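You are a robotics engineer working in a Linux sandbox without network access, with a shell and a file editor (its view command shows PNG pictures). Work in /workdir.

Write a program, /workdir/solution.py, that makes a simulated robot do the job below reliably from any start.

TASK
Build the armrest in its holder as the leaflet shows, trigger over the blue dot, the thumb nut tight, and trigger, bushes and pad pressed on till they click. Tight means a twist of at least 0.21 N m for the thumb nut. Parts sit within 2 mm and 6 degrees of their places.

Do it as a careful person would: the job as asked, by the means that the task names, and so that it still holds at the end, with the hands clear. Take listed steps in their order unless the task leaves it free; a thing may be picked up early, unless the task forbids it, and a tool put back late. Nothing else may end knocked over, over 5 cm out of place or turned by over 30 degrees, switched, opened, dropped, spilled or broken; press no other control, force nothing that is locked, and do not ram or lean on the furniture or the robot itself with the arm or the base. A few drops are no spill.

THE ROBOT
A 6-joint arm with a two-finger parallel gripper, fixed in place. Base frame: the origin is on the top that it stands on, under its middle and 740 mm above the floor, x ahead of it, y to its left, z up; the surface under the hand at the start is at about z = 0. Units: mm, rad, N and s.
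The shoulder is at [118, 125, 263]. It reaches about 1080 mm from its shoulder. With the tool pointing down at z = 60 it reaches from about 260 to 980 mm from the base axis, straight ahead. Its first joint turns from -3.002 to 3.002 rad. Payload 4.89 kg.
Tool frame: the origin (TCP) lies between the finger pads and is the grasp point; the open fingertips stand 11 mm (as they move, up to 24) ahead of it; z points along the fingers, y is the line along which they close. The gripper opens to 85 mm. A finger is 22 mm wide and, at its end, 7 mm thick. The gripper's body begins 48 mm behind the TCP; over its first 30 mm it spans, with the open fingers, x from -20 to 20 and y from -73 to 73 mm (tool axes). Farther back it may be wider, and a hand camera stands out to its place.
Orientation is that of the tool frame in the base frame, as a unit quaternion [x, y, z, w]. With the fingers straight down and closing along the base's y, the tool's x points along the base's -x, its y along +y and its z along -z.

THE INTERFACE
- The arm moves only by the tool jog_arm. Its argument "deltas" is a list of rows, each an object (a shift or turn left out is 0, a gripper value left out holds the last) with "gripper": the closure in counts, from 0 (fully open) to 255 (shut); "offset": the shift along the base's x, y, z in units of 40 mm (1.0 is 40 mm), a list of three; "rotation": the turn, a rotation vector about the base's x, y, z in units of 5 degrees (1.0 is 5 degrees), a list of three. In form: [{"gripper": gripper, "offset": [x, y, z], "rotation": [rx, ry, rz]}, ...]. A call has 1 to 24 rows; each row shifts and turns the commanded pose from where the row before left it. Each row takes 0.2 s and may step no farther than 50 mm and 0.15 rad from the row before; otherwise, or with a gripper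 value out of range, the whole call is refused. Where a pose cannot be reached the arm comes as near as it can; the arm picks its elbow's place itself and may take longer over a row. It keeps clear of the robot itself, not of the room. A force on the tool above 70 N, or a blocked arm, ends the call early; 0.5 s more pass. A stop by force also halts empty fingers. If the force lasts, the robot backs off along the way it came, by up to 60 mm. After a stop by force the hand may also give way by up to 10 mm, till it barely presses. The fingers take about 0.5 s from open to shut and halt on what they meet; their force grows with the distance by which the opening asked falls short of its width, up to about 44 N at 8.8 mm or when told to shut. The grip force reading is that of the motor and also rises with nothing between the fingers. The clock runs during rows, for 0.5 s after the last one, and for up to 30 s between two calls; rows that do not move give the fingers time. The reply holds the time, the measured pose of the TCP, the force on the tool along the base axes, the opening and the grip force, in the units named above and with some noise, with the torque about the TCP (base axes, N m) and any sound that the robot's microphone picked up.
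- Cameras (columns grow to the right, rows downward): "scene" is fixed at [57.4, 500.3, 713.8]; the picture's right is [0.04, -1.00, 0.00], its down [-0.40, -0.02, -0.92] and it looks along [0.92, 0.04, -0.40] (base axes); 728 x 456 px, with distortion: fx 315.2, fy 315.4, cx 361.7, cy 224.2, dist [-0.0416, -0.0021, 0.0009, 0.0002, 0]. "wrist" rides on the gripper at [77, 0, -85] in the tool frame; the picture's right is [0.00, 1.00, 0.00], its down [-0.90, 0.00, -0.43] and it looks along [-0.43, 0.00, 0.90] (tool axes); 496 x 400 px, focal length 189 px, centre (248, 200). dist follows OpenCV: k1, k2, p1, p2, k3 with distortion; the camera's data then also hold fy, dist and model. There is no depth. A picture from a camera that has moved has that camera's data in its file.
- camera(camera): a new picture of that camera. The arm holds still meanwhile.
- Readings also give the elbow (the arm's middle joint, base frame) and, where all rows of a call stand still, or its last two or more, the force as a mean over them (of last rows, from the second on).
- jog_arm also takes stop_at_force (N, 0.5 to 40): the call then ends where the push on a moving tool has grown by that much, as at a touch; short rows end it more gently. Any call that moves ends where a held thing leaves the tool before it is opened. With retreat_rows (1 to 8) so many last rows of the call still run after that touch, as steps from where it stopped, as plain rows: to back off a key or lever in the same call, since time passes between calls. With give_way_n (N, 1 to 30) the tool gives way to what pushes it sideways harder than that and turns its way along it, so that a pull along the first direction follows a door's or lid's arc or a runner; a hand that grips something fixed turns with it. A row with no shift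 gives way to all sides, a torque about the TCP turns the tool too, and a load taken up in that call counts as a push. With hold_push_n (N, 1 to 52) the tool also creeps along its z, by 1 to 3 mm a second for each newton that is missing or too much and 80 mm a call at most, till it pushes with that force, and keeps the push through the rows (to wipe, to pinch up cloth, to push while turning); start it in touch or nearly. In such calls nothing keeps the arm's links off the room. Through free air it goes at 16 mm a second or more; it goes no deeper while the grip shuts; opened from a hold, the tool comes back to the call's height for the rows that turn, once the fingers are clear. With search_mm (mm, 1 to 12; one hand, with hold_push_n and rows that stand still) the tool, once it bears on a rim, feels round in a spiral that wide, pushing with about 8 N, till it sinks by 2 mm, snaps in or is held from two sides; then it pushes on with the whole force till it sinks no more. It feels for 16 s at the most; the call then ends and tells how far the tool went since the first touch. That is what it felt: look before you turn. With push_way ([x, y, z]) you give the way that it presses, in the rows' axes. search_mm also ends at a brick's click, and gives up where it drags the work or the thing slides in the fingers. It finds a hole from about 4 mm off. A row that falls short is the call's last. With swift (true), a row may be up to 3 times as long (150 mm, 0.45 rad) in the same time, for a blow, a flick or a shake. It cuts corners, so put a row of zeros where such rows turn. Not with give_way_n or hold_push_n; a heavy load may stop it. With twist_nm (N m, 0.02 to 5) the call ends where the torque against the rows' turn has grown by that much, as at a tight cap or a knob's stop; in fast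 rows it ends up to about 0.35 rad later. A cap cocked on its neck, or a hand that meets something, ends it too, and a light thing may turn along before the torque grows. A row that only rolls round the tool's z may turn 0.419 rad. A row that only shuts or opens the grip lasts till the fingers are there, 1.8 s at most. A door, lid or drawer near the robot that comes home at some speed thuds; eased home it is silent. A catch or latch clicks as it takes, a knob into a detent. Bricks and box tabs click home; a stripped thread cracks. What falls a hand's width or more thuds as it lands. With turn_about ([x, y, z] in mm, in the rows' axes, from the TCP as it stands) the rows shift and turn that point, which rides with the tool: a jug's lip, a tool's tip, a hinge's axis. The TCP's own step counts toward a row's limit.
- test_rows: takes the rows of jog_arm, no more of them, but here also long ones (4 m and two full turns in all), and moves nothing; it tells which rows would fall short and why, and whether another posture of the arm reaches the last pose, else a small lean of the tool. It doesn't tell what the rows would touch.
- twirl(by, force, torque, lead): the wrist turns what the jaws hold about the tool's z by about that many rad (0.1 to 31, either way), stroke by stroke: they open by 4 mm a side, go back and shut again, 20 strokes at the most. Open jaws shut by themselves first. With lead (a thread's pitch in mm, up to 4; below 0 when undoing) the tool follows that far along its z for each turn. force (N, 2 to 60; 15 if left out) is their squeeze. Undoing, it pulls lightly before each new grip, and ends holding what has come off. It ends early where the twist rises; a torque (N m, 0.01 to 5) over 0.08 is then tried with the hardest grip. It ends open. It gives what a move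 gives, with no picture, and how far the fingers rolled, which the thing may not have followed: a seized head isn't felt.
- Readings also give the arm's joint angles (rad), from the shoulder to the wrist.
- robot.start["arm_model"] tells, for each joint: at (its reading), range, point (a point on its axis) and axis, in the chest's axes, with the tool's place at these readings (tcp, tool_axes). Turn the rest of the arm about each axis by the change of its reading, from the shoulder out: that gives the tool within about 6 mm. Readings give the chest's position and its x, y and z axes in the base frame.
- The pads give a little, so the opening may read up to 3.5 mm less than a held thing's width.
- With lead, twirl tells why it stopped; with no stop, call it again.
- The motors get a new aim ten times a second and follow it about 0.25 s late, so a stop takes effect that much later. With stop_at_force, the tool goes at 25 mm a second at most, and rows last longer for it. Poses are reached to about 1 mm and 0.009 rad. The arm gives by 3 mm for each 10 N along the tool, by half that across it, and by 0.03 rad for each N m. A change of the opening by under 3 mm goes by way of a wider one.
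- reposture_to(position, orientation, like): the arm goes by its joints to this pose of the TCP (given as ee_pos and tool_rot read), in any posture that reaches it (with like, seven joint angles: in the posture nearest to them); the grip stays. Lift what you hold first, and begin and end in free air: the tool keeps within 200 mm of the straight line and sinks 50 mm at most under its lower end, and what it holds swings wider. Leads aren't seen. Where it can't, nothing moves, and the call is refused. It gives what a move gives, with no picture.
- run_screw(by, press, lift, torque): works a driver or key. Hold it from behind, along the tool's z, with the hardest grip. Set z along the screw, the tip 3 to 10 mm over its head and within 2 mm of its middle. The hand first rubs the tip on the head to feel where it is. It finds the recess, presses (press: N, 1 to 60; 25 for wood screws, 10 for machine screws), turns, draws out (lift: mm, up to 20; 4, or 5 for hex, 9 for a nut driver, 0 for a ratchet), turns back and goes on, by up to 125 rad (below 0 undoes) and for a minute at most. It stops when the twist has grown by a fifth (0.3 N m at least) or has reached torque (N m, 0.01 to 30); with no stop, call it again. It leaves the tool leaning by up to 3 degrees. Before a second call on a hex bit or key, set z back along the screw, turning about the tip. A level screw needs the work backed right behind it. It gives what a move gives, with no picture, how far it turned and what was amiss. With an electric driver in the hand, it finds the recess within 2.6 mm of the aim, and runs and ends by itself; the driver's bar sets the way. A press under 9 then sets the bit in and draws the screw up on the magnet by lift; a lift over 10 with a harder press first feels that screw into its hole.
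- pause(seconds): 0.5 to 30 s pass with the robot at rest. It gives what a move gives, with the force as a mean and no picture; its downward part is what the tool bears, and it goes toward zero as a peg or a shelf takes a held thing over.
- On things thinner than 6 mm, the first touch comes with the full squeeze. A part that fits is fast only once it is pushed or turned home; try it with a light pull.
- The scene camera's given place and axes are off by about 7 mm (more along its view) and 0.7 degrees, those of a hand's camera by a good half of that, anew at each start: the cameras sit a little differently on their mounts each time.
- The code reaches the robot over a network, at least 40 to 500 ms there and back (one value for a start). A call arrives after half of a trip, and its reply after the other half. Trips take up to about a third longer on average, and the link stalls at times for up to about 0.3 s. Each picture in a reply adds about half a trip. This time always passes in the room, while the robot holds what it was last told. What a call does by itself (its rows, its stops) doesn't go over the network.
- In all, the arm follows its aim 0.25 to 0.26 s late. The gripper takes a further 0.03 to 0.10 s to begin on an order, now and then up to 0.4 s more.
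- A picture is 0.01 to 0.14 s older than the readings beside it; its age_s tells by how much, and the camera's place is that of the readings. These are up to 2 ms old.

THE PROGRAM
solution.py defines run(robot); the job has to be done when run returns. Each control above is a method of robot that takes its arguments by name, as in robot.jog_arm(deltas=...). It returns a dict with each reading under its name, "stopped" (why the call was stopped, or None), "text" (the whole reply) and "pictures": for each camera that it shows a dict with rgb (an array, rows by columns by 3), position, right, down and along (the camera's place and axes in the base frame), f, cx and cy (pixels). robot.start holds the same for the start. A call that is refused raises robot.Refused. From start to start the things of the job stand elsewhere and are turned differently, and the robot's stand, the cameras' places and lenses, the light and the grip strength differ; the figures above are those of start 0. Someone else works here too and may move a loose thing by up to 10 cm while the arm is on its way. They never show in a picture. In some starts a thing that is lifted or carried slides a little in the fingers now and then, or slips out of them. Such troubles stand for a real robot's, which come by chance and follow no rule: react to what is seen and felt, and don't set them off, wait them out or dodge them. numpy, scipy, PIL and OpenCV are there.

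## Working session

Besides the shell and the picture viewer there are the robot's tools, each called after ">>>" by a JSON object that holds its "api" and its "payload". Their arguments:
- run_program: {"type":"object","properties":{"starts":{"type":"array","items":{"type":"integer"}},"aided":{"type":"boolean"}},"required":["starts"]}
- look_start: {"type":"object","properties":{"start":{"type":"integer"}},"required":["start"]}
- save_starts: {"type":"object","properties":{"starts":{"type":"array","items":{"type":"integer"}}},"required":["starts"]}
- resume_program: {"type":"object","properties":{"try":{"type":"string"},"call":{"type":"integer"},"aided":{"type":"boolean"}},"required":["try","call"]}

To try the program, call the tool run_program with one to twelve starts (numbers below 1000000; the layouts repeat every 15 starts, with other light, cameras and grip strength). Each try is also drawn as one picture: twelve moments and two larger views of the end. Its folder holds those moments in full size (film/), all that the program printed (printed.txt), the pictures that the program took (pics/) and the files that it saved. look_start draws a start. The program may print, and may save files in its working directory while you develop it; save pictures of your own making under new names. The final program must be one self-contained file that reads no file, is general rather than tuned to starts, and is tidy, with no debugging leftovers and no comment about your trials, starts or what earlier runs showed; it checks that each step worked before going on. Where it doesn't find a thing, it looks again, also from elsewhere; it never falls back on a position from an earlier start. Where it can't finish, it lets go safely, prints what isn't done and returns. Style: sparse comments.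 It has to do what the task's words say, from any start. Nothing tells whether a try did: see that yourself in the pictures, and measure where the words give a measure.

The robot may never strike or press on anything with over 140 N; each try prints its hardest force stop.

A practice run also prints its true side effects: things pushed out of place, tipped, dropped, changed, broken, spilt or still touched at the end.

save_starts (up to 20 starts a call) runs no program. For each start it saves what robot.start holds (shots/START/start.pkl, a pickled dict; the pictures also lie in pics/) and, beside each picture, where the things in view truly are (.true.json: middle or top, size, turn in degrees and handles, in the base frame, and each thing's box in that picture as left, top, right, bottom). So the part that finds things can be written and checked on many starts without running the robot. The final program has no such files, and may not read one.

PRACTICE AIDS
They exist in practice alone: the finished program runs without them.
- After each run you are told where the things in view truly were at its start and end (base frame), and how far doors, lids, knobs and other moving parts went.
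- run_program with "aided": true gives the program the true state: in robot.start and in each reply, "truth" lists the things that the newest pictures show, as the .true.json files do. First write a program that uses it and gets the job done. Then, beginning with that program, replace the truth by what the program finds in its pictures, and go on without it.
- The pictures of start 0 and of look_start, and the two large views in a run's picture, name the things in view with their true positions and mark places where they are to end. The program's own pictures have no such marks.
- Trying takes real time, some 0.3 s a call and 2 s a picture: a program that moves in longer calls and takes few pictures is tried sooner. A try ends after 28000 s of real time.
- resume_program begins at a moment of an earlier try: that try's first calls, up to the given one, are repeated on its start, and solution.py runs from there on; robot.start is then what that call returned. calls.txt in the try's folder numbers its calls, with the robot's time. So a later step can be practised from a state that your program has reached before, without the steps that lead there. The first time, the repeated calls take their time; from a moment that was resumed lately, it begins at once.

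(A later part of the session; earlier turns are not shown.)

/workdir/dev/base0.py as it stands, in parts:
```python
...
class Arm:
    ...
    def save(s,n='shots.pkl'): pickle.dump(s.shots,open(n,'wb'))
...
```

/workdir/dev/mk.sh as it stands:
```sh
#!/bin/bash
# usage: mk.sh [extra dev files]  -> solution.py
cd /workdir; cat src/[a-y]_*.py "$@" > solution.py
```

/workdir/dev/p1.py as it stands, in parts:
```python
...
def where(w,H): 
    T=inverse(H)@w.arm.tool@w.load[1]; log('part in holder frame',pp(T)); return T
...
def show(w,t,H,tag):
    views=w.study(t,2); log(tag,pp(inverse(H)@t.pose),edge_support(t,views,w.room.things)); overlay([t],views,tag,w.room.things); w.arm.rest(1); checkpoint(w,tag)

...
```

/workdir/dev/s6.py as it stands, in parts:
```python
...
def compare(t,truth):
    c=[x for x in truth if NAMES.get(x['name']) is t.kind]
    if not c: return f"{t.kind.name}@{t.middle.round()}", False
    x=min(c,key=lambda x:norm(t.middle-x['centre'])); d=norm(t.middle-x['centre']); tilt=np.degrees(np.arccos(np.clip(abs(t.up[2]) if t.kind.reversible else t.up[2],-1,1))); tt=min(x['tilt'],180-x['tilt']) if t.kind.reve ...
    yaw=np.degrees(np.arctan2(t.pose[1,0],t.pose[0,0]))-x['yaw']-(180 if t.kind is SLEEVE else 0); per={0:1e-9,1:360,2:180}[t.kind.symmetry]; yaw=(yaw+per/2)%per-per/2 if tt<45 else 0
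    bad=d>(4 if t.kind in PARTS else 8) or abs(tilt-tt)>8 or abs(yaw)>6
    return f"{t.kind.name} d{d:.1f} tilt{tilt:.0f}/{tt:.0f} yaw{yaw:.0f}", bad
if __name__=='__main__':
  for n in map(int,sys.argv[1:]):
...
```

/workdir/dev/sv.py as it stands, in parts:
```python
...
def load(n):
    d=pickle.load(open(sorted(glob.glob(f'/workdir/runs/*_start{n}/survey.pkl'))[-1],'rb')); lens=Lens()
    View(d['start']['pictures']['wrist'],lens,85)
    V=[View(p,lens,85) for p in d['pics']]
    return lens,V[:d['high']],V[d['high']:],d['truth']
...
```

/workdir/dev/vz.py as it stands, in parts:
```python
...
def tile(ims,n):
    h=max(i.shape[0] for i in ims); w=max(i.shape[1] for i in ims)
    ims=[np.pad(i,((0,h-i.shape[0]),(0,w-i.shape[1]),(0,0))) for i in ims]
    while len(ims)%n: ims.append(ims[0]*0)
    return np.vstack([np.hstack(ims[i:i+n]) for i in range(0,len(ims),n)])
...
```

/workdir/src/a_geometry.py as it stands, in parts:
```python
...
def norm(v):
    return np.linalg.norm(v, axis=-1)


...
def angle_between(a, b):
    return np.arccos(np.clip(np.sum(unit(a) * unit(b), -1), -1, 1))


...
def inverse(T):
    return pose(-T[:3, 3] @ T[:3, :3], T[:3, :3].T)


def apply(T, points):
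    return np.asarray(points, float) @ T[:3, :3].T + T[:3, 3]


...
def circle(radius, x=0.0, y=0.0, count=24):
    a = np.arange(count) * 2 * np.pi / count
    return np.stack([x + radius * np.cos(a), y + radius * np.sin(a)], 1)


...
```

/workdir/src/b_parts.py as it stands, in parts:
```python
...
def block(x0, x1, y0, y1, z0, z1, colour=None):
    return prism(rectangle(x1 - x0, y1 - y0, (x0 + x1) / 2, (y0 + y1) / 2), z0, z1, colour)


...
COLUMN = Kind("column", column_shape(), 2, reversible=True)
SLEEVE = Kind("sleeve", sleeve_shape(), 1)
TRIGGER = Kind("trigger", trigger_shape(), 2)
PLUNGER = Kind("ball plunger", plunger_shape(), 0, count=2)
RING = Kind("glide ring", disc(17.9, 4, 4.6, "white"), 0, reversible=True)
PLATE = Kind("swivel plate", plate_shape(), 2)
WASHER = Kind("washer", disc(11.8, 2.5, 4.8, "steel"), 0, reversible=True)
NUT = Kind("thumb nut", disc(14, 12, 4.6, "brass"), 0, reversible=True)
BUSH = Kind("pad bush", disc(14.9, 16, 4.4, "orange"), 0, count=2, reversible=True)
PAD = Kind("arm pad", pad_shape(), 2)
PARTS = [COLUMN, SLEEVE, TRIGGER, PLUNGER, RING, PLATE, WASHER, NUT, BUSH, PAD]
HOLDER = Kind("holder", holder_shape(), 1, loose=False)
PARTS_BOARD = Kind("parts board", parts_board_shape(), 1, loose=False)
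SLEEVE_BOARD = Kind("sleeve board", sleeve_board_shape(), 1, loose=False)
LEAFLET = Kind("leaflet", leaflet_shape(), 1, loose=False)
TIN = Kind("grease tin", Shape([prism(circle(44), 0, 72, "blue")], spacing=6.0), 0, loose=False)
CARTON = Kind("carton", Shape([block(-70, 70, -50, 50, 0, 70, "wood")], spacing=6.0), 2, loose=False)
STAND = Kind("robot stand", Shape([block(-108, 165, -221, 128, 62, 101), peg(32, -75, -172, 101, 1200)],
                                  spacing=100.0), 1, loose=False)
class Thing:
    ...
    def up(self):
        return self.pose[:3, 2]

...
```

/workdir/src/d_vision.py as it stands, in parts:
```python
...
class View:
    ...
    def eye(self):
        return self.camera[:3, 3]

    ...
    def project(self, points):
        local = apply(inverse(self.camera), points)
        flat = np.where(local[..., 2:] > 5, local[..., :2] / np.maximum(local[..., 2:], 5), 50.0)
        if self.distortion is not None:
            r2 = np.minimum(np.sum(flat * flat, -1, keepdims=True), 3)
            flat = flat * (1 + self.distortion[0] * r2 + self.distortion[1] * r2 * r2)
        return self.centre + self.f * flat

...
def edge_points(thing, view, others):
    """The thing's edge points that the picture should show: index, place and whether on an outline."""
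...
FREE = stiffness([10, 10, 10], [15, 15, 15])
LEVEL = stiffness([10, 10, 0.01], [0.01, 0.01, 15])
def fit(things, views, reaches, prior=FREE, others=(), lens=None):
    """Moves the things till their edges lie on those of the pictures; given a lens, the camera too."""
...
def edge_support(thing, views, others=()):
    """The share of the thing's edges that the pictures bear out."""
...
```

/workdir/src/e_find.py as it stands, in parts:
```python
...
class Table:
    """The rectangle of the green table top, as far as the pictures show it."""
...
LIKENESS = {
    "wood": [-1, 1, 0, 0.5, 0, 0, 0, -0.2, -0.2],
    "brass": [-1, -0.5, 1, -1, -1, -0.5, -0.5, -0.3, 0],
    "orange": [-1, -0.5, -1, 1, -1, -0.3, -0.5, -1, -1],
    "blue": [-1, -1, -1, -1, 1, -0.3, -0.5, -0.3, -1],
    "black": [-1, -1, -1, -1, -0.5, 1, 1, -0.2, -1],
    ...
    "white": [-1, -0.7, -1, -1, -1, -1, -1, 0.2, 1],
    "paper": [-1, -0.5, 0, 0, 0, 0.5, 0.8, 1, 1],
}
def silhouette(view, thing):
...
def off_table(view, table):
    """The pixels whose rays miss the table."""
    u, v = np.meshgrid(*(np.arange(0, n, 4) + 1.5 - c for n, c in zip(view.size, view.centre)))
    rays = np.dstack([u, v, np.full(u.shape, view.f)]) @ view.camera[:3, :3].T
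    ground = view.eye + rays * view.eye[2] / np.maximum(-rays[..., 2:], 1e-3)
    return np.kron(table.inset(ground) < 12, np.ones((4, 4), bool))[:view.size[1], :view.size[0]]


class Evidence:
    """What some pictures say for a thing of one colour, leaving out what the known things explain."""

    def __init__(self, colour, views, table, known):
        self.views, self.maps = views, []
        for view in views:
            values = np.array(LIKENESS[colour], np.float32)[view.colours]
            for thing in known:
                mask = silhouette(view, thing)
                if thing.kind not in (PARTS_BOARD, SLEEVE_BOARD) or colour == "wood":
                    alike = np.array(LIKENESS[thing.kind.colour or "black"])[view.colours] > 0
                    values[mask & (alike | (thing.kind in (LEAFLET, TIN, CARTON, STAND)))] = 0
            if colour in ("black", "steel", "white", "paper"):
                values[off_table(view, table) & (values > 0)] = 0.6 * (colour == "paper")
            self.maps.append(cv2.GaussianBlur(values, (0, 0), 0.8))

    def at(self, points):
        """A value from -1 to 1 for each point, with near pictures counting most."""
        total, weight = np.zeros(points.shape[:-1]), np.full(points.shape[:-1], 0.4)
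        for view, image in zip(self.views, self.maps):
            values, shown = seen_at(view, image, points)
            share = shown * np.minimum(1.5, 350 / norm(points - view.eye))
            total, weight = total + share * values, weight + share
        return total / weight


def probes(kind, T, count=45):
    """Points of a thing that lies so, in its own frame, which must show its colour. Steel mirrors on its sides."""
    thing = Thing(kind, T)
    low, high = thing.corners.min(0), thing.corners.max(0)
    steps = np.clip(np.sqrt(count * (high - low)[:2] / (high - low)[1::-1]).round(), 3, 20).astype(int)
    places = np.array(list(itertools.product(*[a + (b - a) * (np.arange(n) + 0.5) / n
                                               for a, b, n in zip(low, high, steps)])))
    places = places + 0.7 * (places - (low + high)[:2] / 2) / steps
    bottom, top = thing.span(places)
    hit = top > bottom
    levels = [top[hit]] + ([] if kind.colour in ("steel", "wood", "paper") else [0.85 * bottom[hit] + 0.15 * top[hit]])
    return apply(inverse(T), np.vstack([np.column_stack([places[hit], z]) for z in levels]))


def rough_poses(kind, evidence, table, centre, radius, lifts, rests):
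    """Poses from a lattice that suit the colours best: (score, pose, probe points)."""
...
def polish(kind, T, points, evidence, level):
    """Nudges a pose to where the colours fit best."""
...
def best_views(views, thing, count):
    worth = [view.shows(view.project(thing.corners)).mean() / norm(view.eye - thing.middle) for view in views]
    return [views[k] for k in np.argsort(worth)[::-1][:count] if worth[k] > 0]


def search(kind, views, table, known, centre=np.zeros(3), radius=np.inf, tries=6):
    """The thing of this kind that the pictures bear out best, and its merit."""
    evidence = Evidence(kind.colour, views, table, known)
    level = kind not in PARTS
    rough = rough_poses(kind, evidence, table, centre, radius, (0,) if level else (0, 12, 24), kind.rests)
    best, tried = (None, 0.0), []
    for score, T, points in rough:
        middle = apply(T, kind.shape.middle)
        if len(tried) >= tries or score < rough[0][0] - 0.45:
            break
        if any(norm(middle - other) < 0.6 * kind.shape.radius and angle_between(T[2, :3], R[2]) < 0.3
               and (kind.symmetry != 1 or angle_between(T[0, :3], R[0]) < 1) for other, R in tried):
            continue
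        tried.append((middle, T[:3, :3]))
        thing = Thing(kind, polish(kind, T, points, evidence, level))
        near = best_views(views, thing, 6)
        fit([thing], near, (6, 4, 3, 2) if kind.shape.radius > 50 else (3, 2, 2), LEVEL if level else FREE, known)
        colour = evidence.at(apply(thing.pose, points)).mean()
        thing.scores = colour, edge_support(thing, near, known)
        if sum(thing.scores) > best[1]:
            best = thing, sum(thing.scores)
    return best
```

```bash
cd /workdir; python3 - <<'E'
p='src/e_find.py'; s=open(p).read()
i=s.index('class Evidence:'); j=s.index('def probes(')
s=s[:i]+'''class Evidence:
    """What some pictures say for a thing of one colour, leaving out the given pixels."""

    def __init__(self, colour, views, masks):
        self.layers = []
        for view, mask in zip(views, masks):
            values = np.array(LIKENESS[colour], np.float32)[view.colours]
            values = cv2.GaussianBlur(np.where(mask, np.minimum(values, 0) * (mask == 2), values), (0, 0), 0.7)
            shown = (view.hand == 0).astype(np.float32)
            lens = np.array([[view.f, 0, view.centre[0]], [0, view.f, view.centre[1]], [0, 0, 1]])
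            self.layers.append((lens @ inverse(view.camera)[:3], cv2.merge([values * shown, shown])))

    def at(self, points):
        """A value from -1 to 1 for each point, with near pictures counting most."""
        count = points.size // 3
        flat = np.resize(points.astype(np.float32), (count // 256 + 1, 256, 3))
        total = np.zeros(flat.shape[:2] + (2,), np.float32)
        for matrix, image in self.layers:
            u, v, depth = cv2.split(cv2.transform(flat, matrix))
            scale = 1 / np.maximum(depth, 20)
            share = np.minimum(1.5, 300 * scale) * (depth > 20)
            total += cv2.remap(image, u * scale, v * scale, cv2.INTER_LINEAR) * cv2.merge([share, share])
        return (total[..., 0] / (total[..., 1] + 0.4)).ravel()[:count].reshape(points.shape[:-1])


'''+s[j:]
i=s.index('def search(')
s=s[:i]+'''class Finder:
    """Searches some pictures for one thing after another."""

    def __init__(self, views, table, known):
        self.views, self.table, self.known = views, table, []
        self.masks = [2 * off_table(view, table).astype(np.uint8) for view in views]
        self.boards = [np.zeros_like(mask) for mask in self.masks]
        for thing in known:
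            self.explain(thing)

    def explain(self, thing):
        """Marks the pixels that a known thing accounts for."""
        self.known.append(thing)
        alike = (np.array(LIKENESS[thing.kind.colour]) > 0) | (thing.kind in (LEAFLET, TIN, CARTON, STAND))
        for view, mask in zip(self.views, self.boards if thing.kind in (PARTS_BOARD, SLEEVE_BOARD) else self.masks):
            mask[silhouette(view, thing) & alike[view.colours]] = 1

    def search(self, kind, centre=np.zeros(3), radius=np.inf, tries=6):
        """The thing of this kind that the pictures bear out best, if any, and its merit."""
        masks = self.masks
        if kind.colour not in ("black", "steel", "white", "tin"):
            masks = [(mask == 1) | (board == 1) & (kind.colour == "wood") for mask, board in zip(masks, self.boards)]
        evidence = Evidence(kind.colour, self.views, masks)
        level = kind not in PARTS
        rough = rough_poses(kind, evidence, self.table, centre, radius, (0,) if level else (0, 12, 24), kind.rests)
        best, tried = (None, 0.0), []
        for score, T, points in rough:
            middle = apply(T, kind.shape.middle)
            if len(tried) >= tries or score < rough[0][0] - 0.45:
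                break
            if any(norm(middle - other) < 0.6 * kind.shape.radius and angle_between(T[2, :3], R[2]) < 0.3
                   and (kind.symmetry != 1 or angle_between(T[0, :3], R[0]) < 1) for other, R in tried):
                continue
            tried.append((middle, T[:3, :3]))
            thing = Thing(kind, polish(kind, T, points, evidence, level))
            near = best_views(self.views, thing, 6)
            reaches = (6, 4, 3, 2) if kind.shape.radius > 50 else (3, 2, 2)
            fit([thing], near, reaches, LEVEL if level else FREE, self.known)
            thing.scores = evidence.at(apply(thing.pose, points)).mean(), edge_support(thing, near, self.known)
            merit = 0.5 * thing.scores[0] + thing.scores[1] + 0.05 * (thing.up[2] > 0.9)
            if merit > best[1]:
                best = thing, merit
        return best
'''
s=s.replace('''    "paper":''','''    "tin": [-1, -1, -1, -1, 1, 0, 0.3, 1, 1],
    "paper":''')
open(p,'w').write(s)
p='src/b_parts.py'; s=open(p).read()
s=s.replace('0, 72, "blue")]','0, 72, "tin")]').replace("block(-108, 165, -221, 128, 62, 101)",'block(-108, 165, -221, 128, 62, 101, "black")')
open(p,'w').write(s)
p='dev/s6.py'; s=open(p).read()
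i=s.index("if __name__")
s=s[:i]+'''def show(things,views,name='a'):
    ims=[]
    for v in views:
        im=up(v.rgb,2)
        for t in things:
            _,P,_o=edge_points(t,v,things)
            for p in (v.project(P) if len(P) else []): cv2.circle(im,tuple(np.round((p*2+.5)*8).astype(int)),7,(255,0,0),-1,cv2.LINE_AA,3)
        ims.append(im)
    save(name,tile(ims,2))
if __name__=='__main__':
  for n in map(int,sys.argv[1:]):
    lens,high,low,truth=load(n); table=Table(high); F=Finder(high+low,table,[Thing(STAND,np.eye(4))]); out=[]; T0=time.time()
    for kind in [LEAFLET,PARTS_BOARD,SLEEVE_BOARD,CARTON,TIN,PAD,SLEEVE,HOLDER,PLATE,COLUMN,RING,BUSH,BUSH,NUT,TRIGGER,PLUNGER,PLUNGER,WASHER]:
        t0=time.time(); t,m=F.search(kind)
        if t is None: out.append(f'!!{kind.name} none'); continue
        if kind is PARTS_BOARD: fit([t],high+low,(10,6,4,3,2,2),LEVEL,F.known,lens)
        if kind is SLEEVE_BOARD: fit([t,F.known[-1]],high+low,(4,3,2,2),LEVEL,F.known,lens)
        F.explain(t)
        s,bad=compare(t,truth); out.append(f"{'!!' if bad else ''}{s} ({t.scores[0]:.2f} {t.scores[1]:.2f} {time.time()-t0:.1f}s)")
    print(n,round(time.time()-T0),lens.correction[:3,3].round(1),'\\n  '.join(out))
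    show(F.known[1:],high[1:3]+low[:2],f'o{n}')
'''
open(p,'w').write(s)
E
dev/mk.sh dev/harness.py dev/p1.py; python3 dev/s6.py 17 & python3 dev/s6.py 15 > /tmp/o15; wait; cat /tmp/o15
```

```text
17 15 [-1.  -2.  -0.5] leaflet d2.9 tilt0/0 yaw-0 (0.84 0.40 0.7s)
  parts board d1.0 tilt0/0 yaw-0 (0.92 0.44 1.0s)
  !!sleeve board d1.3 tilt0/0 yaw-180 (0.78 0.46 0.8s)
  carton d2.1 tilt0/0 yaw0 (0.43 0.60 0.5s)
  grease tin d2.6 tilt0/0 yaw0 (0.70 0.50 0.2s)
  arm pad d3.7 tilt6/6 yaw0 (0.68 0.70 2.1s)
  sleeve d2.0 tilt5/5 yaw-0 (0.72 0.75 2.2s)
  holder@[805. 129.  20.] (0.59 0.26 0.7s)
  swivel plate d1.2 tilt1/0 yaw-0 (0.79 0.72 1.1s)
  !!column d493.9 tilt29/90 yaw0 (0.29 0.13 0.8s)
  glide ring d1.7 tilt1/0 yaw-0 (0.75 0.88 0.7s)
  pad bush d1.0 tilt1/0 yaw0 (0.77 0.89 0.7s)
  pad bush d1.4 tilt3/0 yaw-0 (0.68 0.89 0.7s)
  thumb nut d0.9 tilt3/0 yaw-0 (0.63 0.79 0.7s)
  trigger d1.2 tilt1/0 yaw1 (0.71 0.71 0.7s)
  !!ball plunger d1.6 tilt8/0 yaw0 (0.06 0.70 0.6s)
  !!ball plunger d1.1 tilt8/0 yaw-0 (0.09 0.65 0.5s)
  !!washer d183.4 tilt13/0 yaw-0 (0.87 0.41 0.3s)
15 13 [ 3.2 -0.7 -0.3] !!leaflet d123.6 tilt0/0 yaw105 (0.79 0.22 0.6s)
  parts board d2.9 tilt0/0 yaw0 (0.85 0.37 1.0s)
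  sleeve board d3.3 tilt0/0 yaw0 (0.74 0.33 0.7s)
  carton d2.1 tilt0/0 yaw0 (0.77 0.63 0.2s)
  grease tin d0.6 tilt0/0 yaw-0 (0.70 0.41 0.3s)
  arm pad d2.5 tilt4/10 yaw0 (0.70 0.56 1.5s)
  sleeve d1.6 tilt0/0 yaw-1 (0.68 0.56 2.0s)
  holder@[ 955. -209.   20.] (0.71 0.29 0.7s)
  !!swivel plate d269.9 tilt3/24 yaw-6 (0.82 0.30 0.9s)
  !!column d167.0 tilt14/0 yaw-24 (0.64 0.34 0.7s)
  !!glide ring d477.2 tilt80/0 yaw0 (0.65 0.16 0.4s)
  pad bush d1.9 tilt0/0 yaw0 (0.67 0.85 0.4s)
  pad bush d2.1 tilt1/0 yaw-0 (0.69 0.76 0.4s)
  thumb nut d2.7 tilt90/90 yaw0 (0.70 0.66 0.5s)
  trigger d2.4 tilt0/0 yaw1 (0.56 0.77 0.7s)
  !!ball plunger d2.5 tilt8/76 yaw0 (0.43 0.57 0.6s)
  !!ball plunger d4.2 tilt3/0 yaw0 (0.23 0.51 0.6s)
  !!washer d192.7 tilt8/0 yaw-0 (0.93 0.28 0.3s)
```

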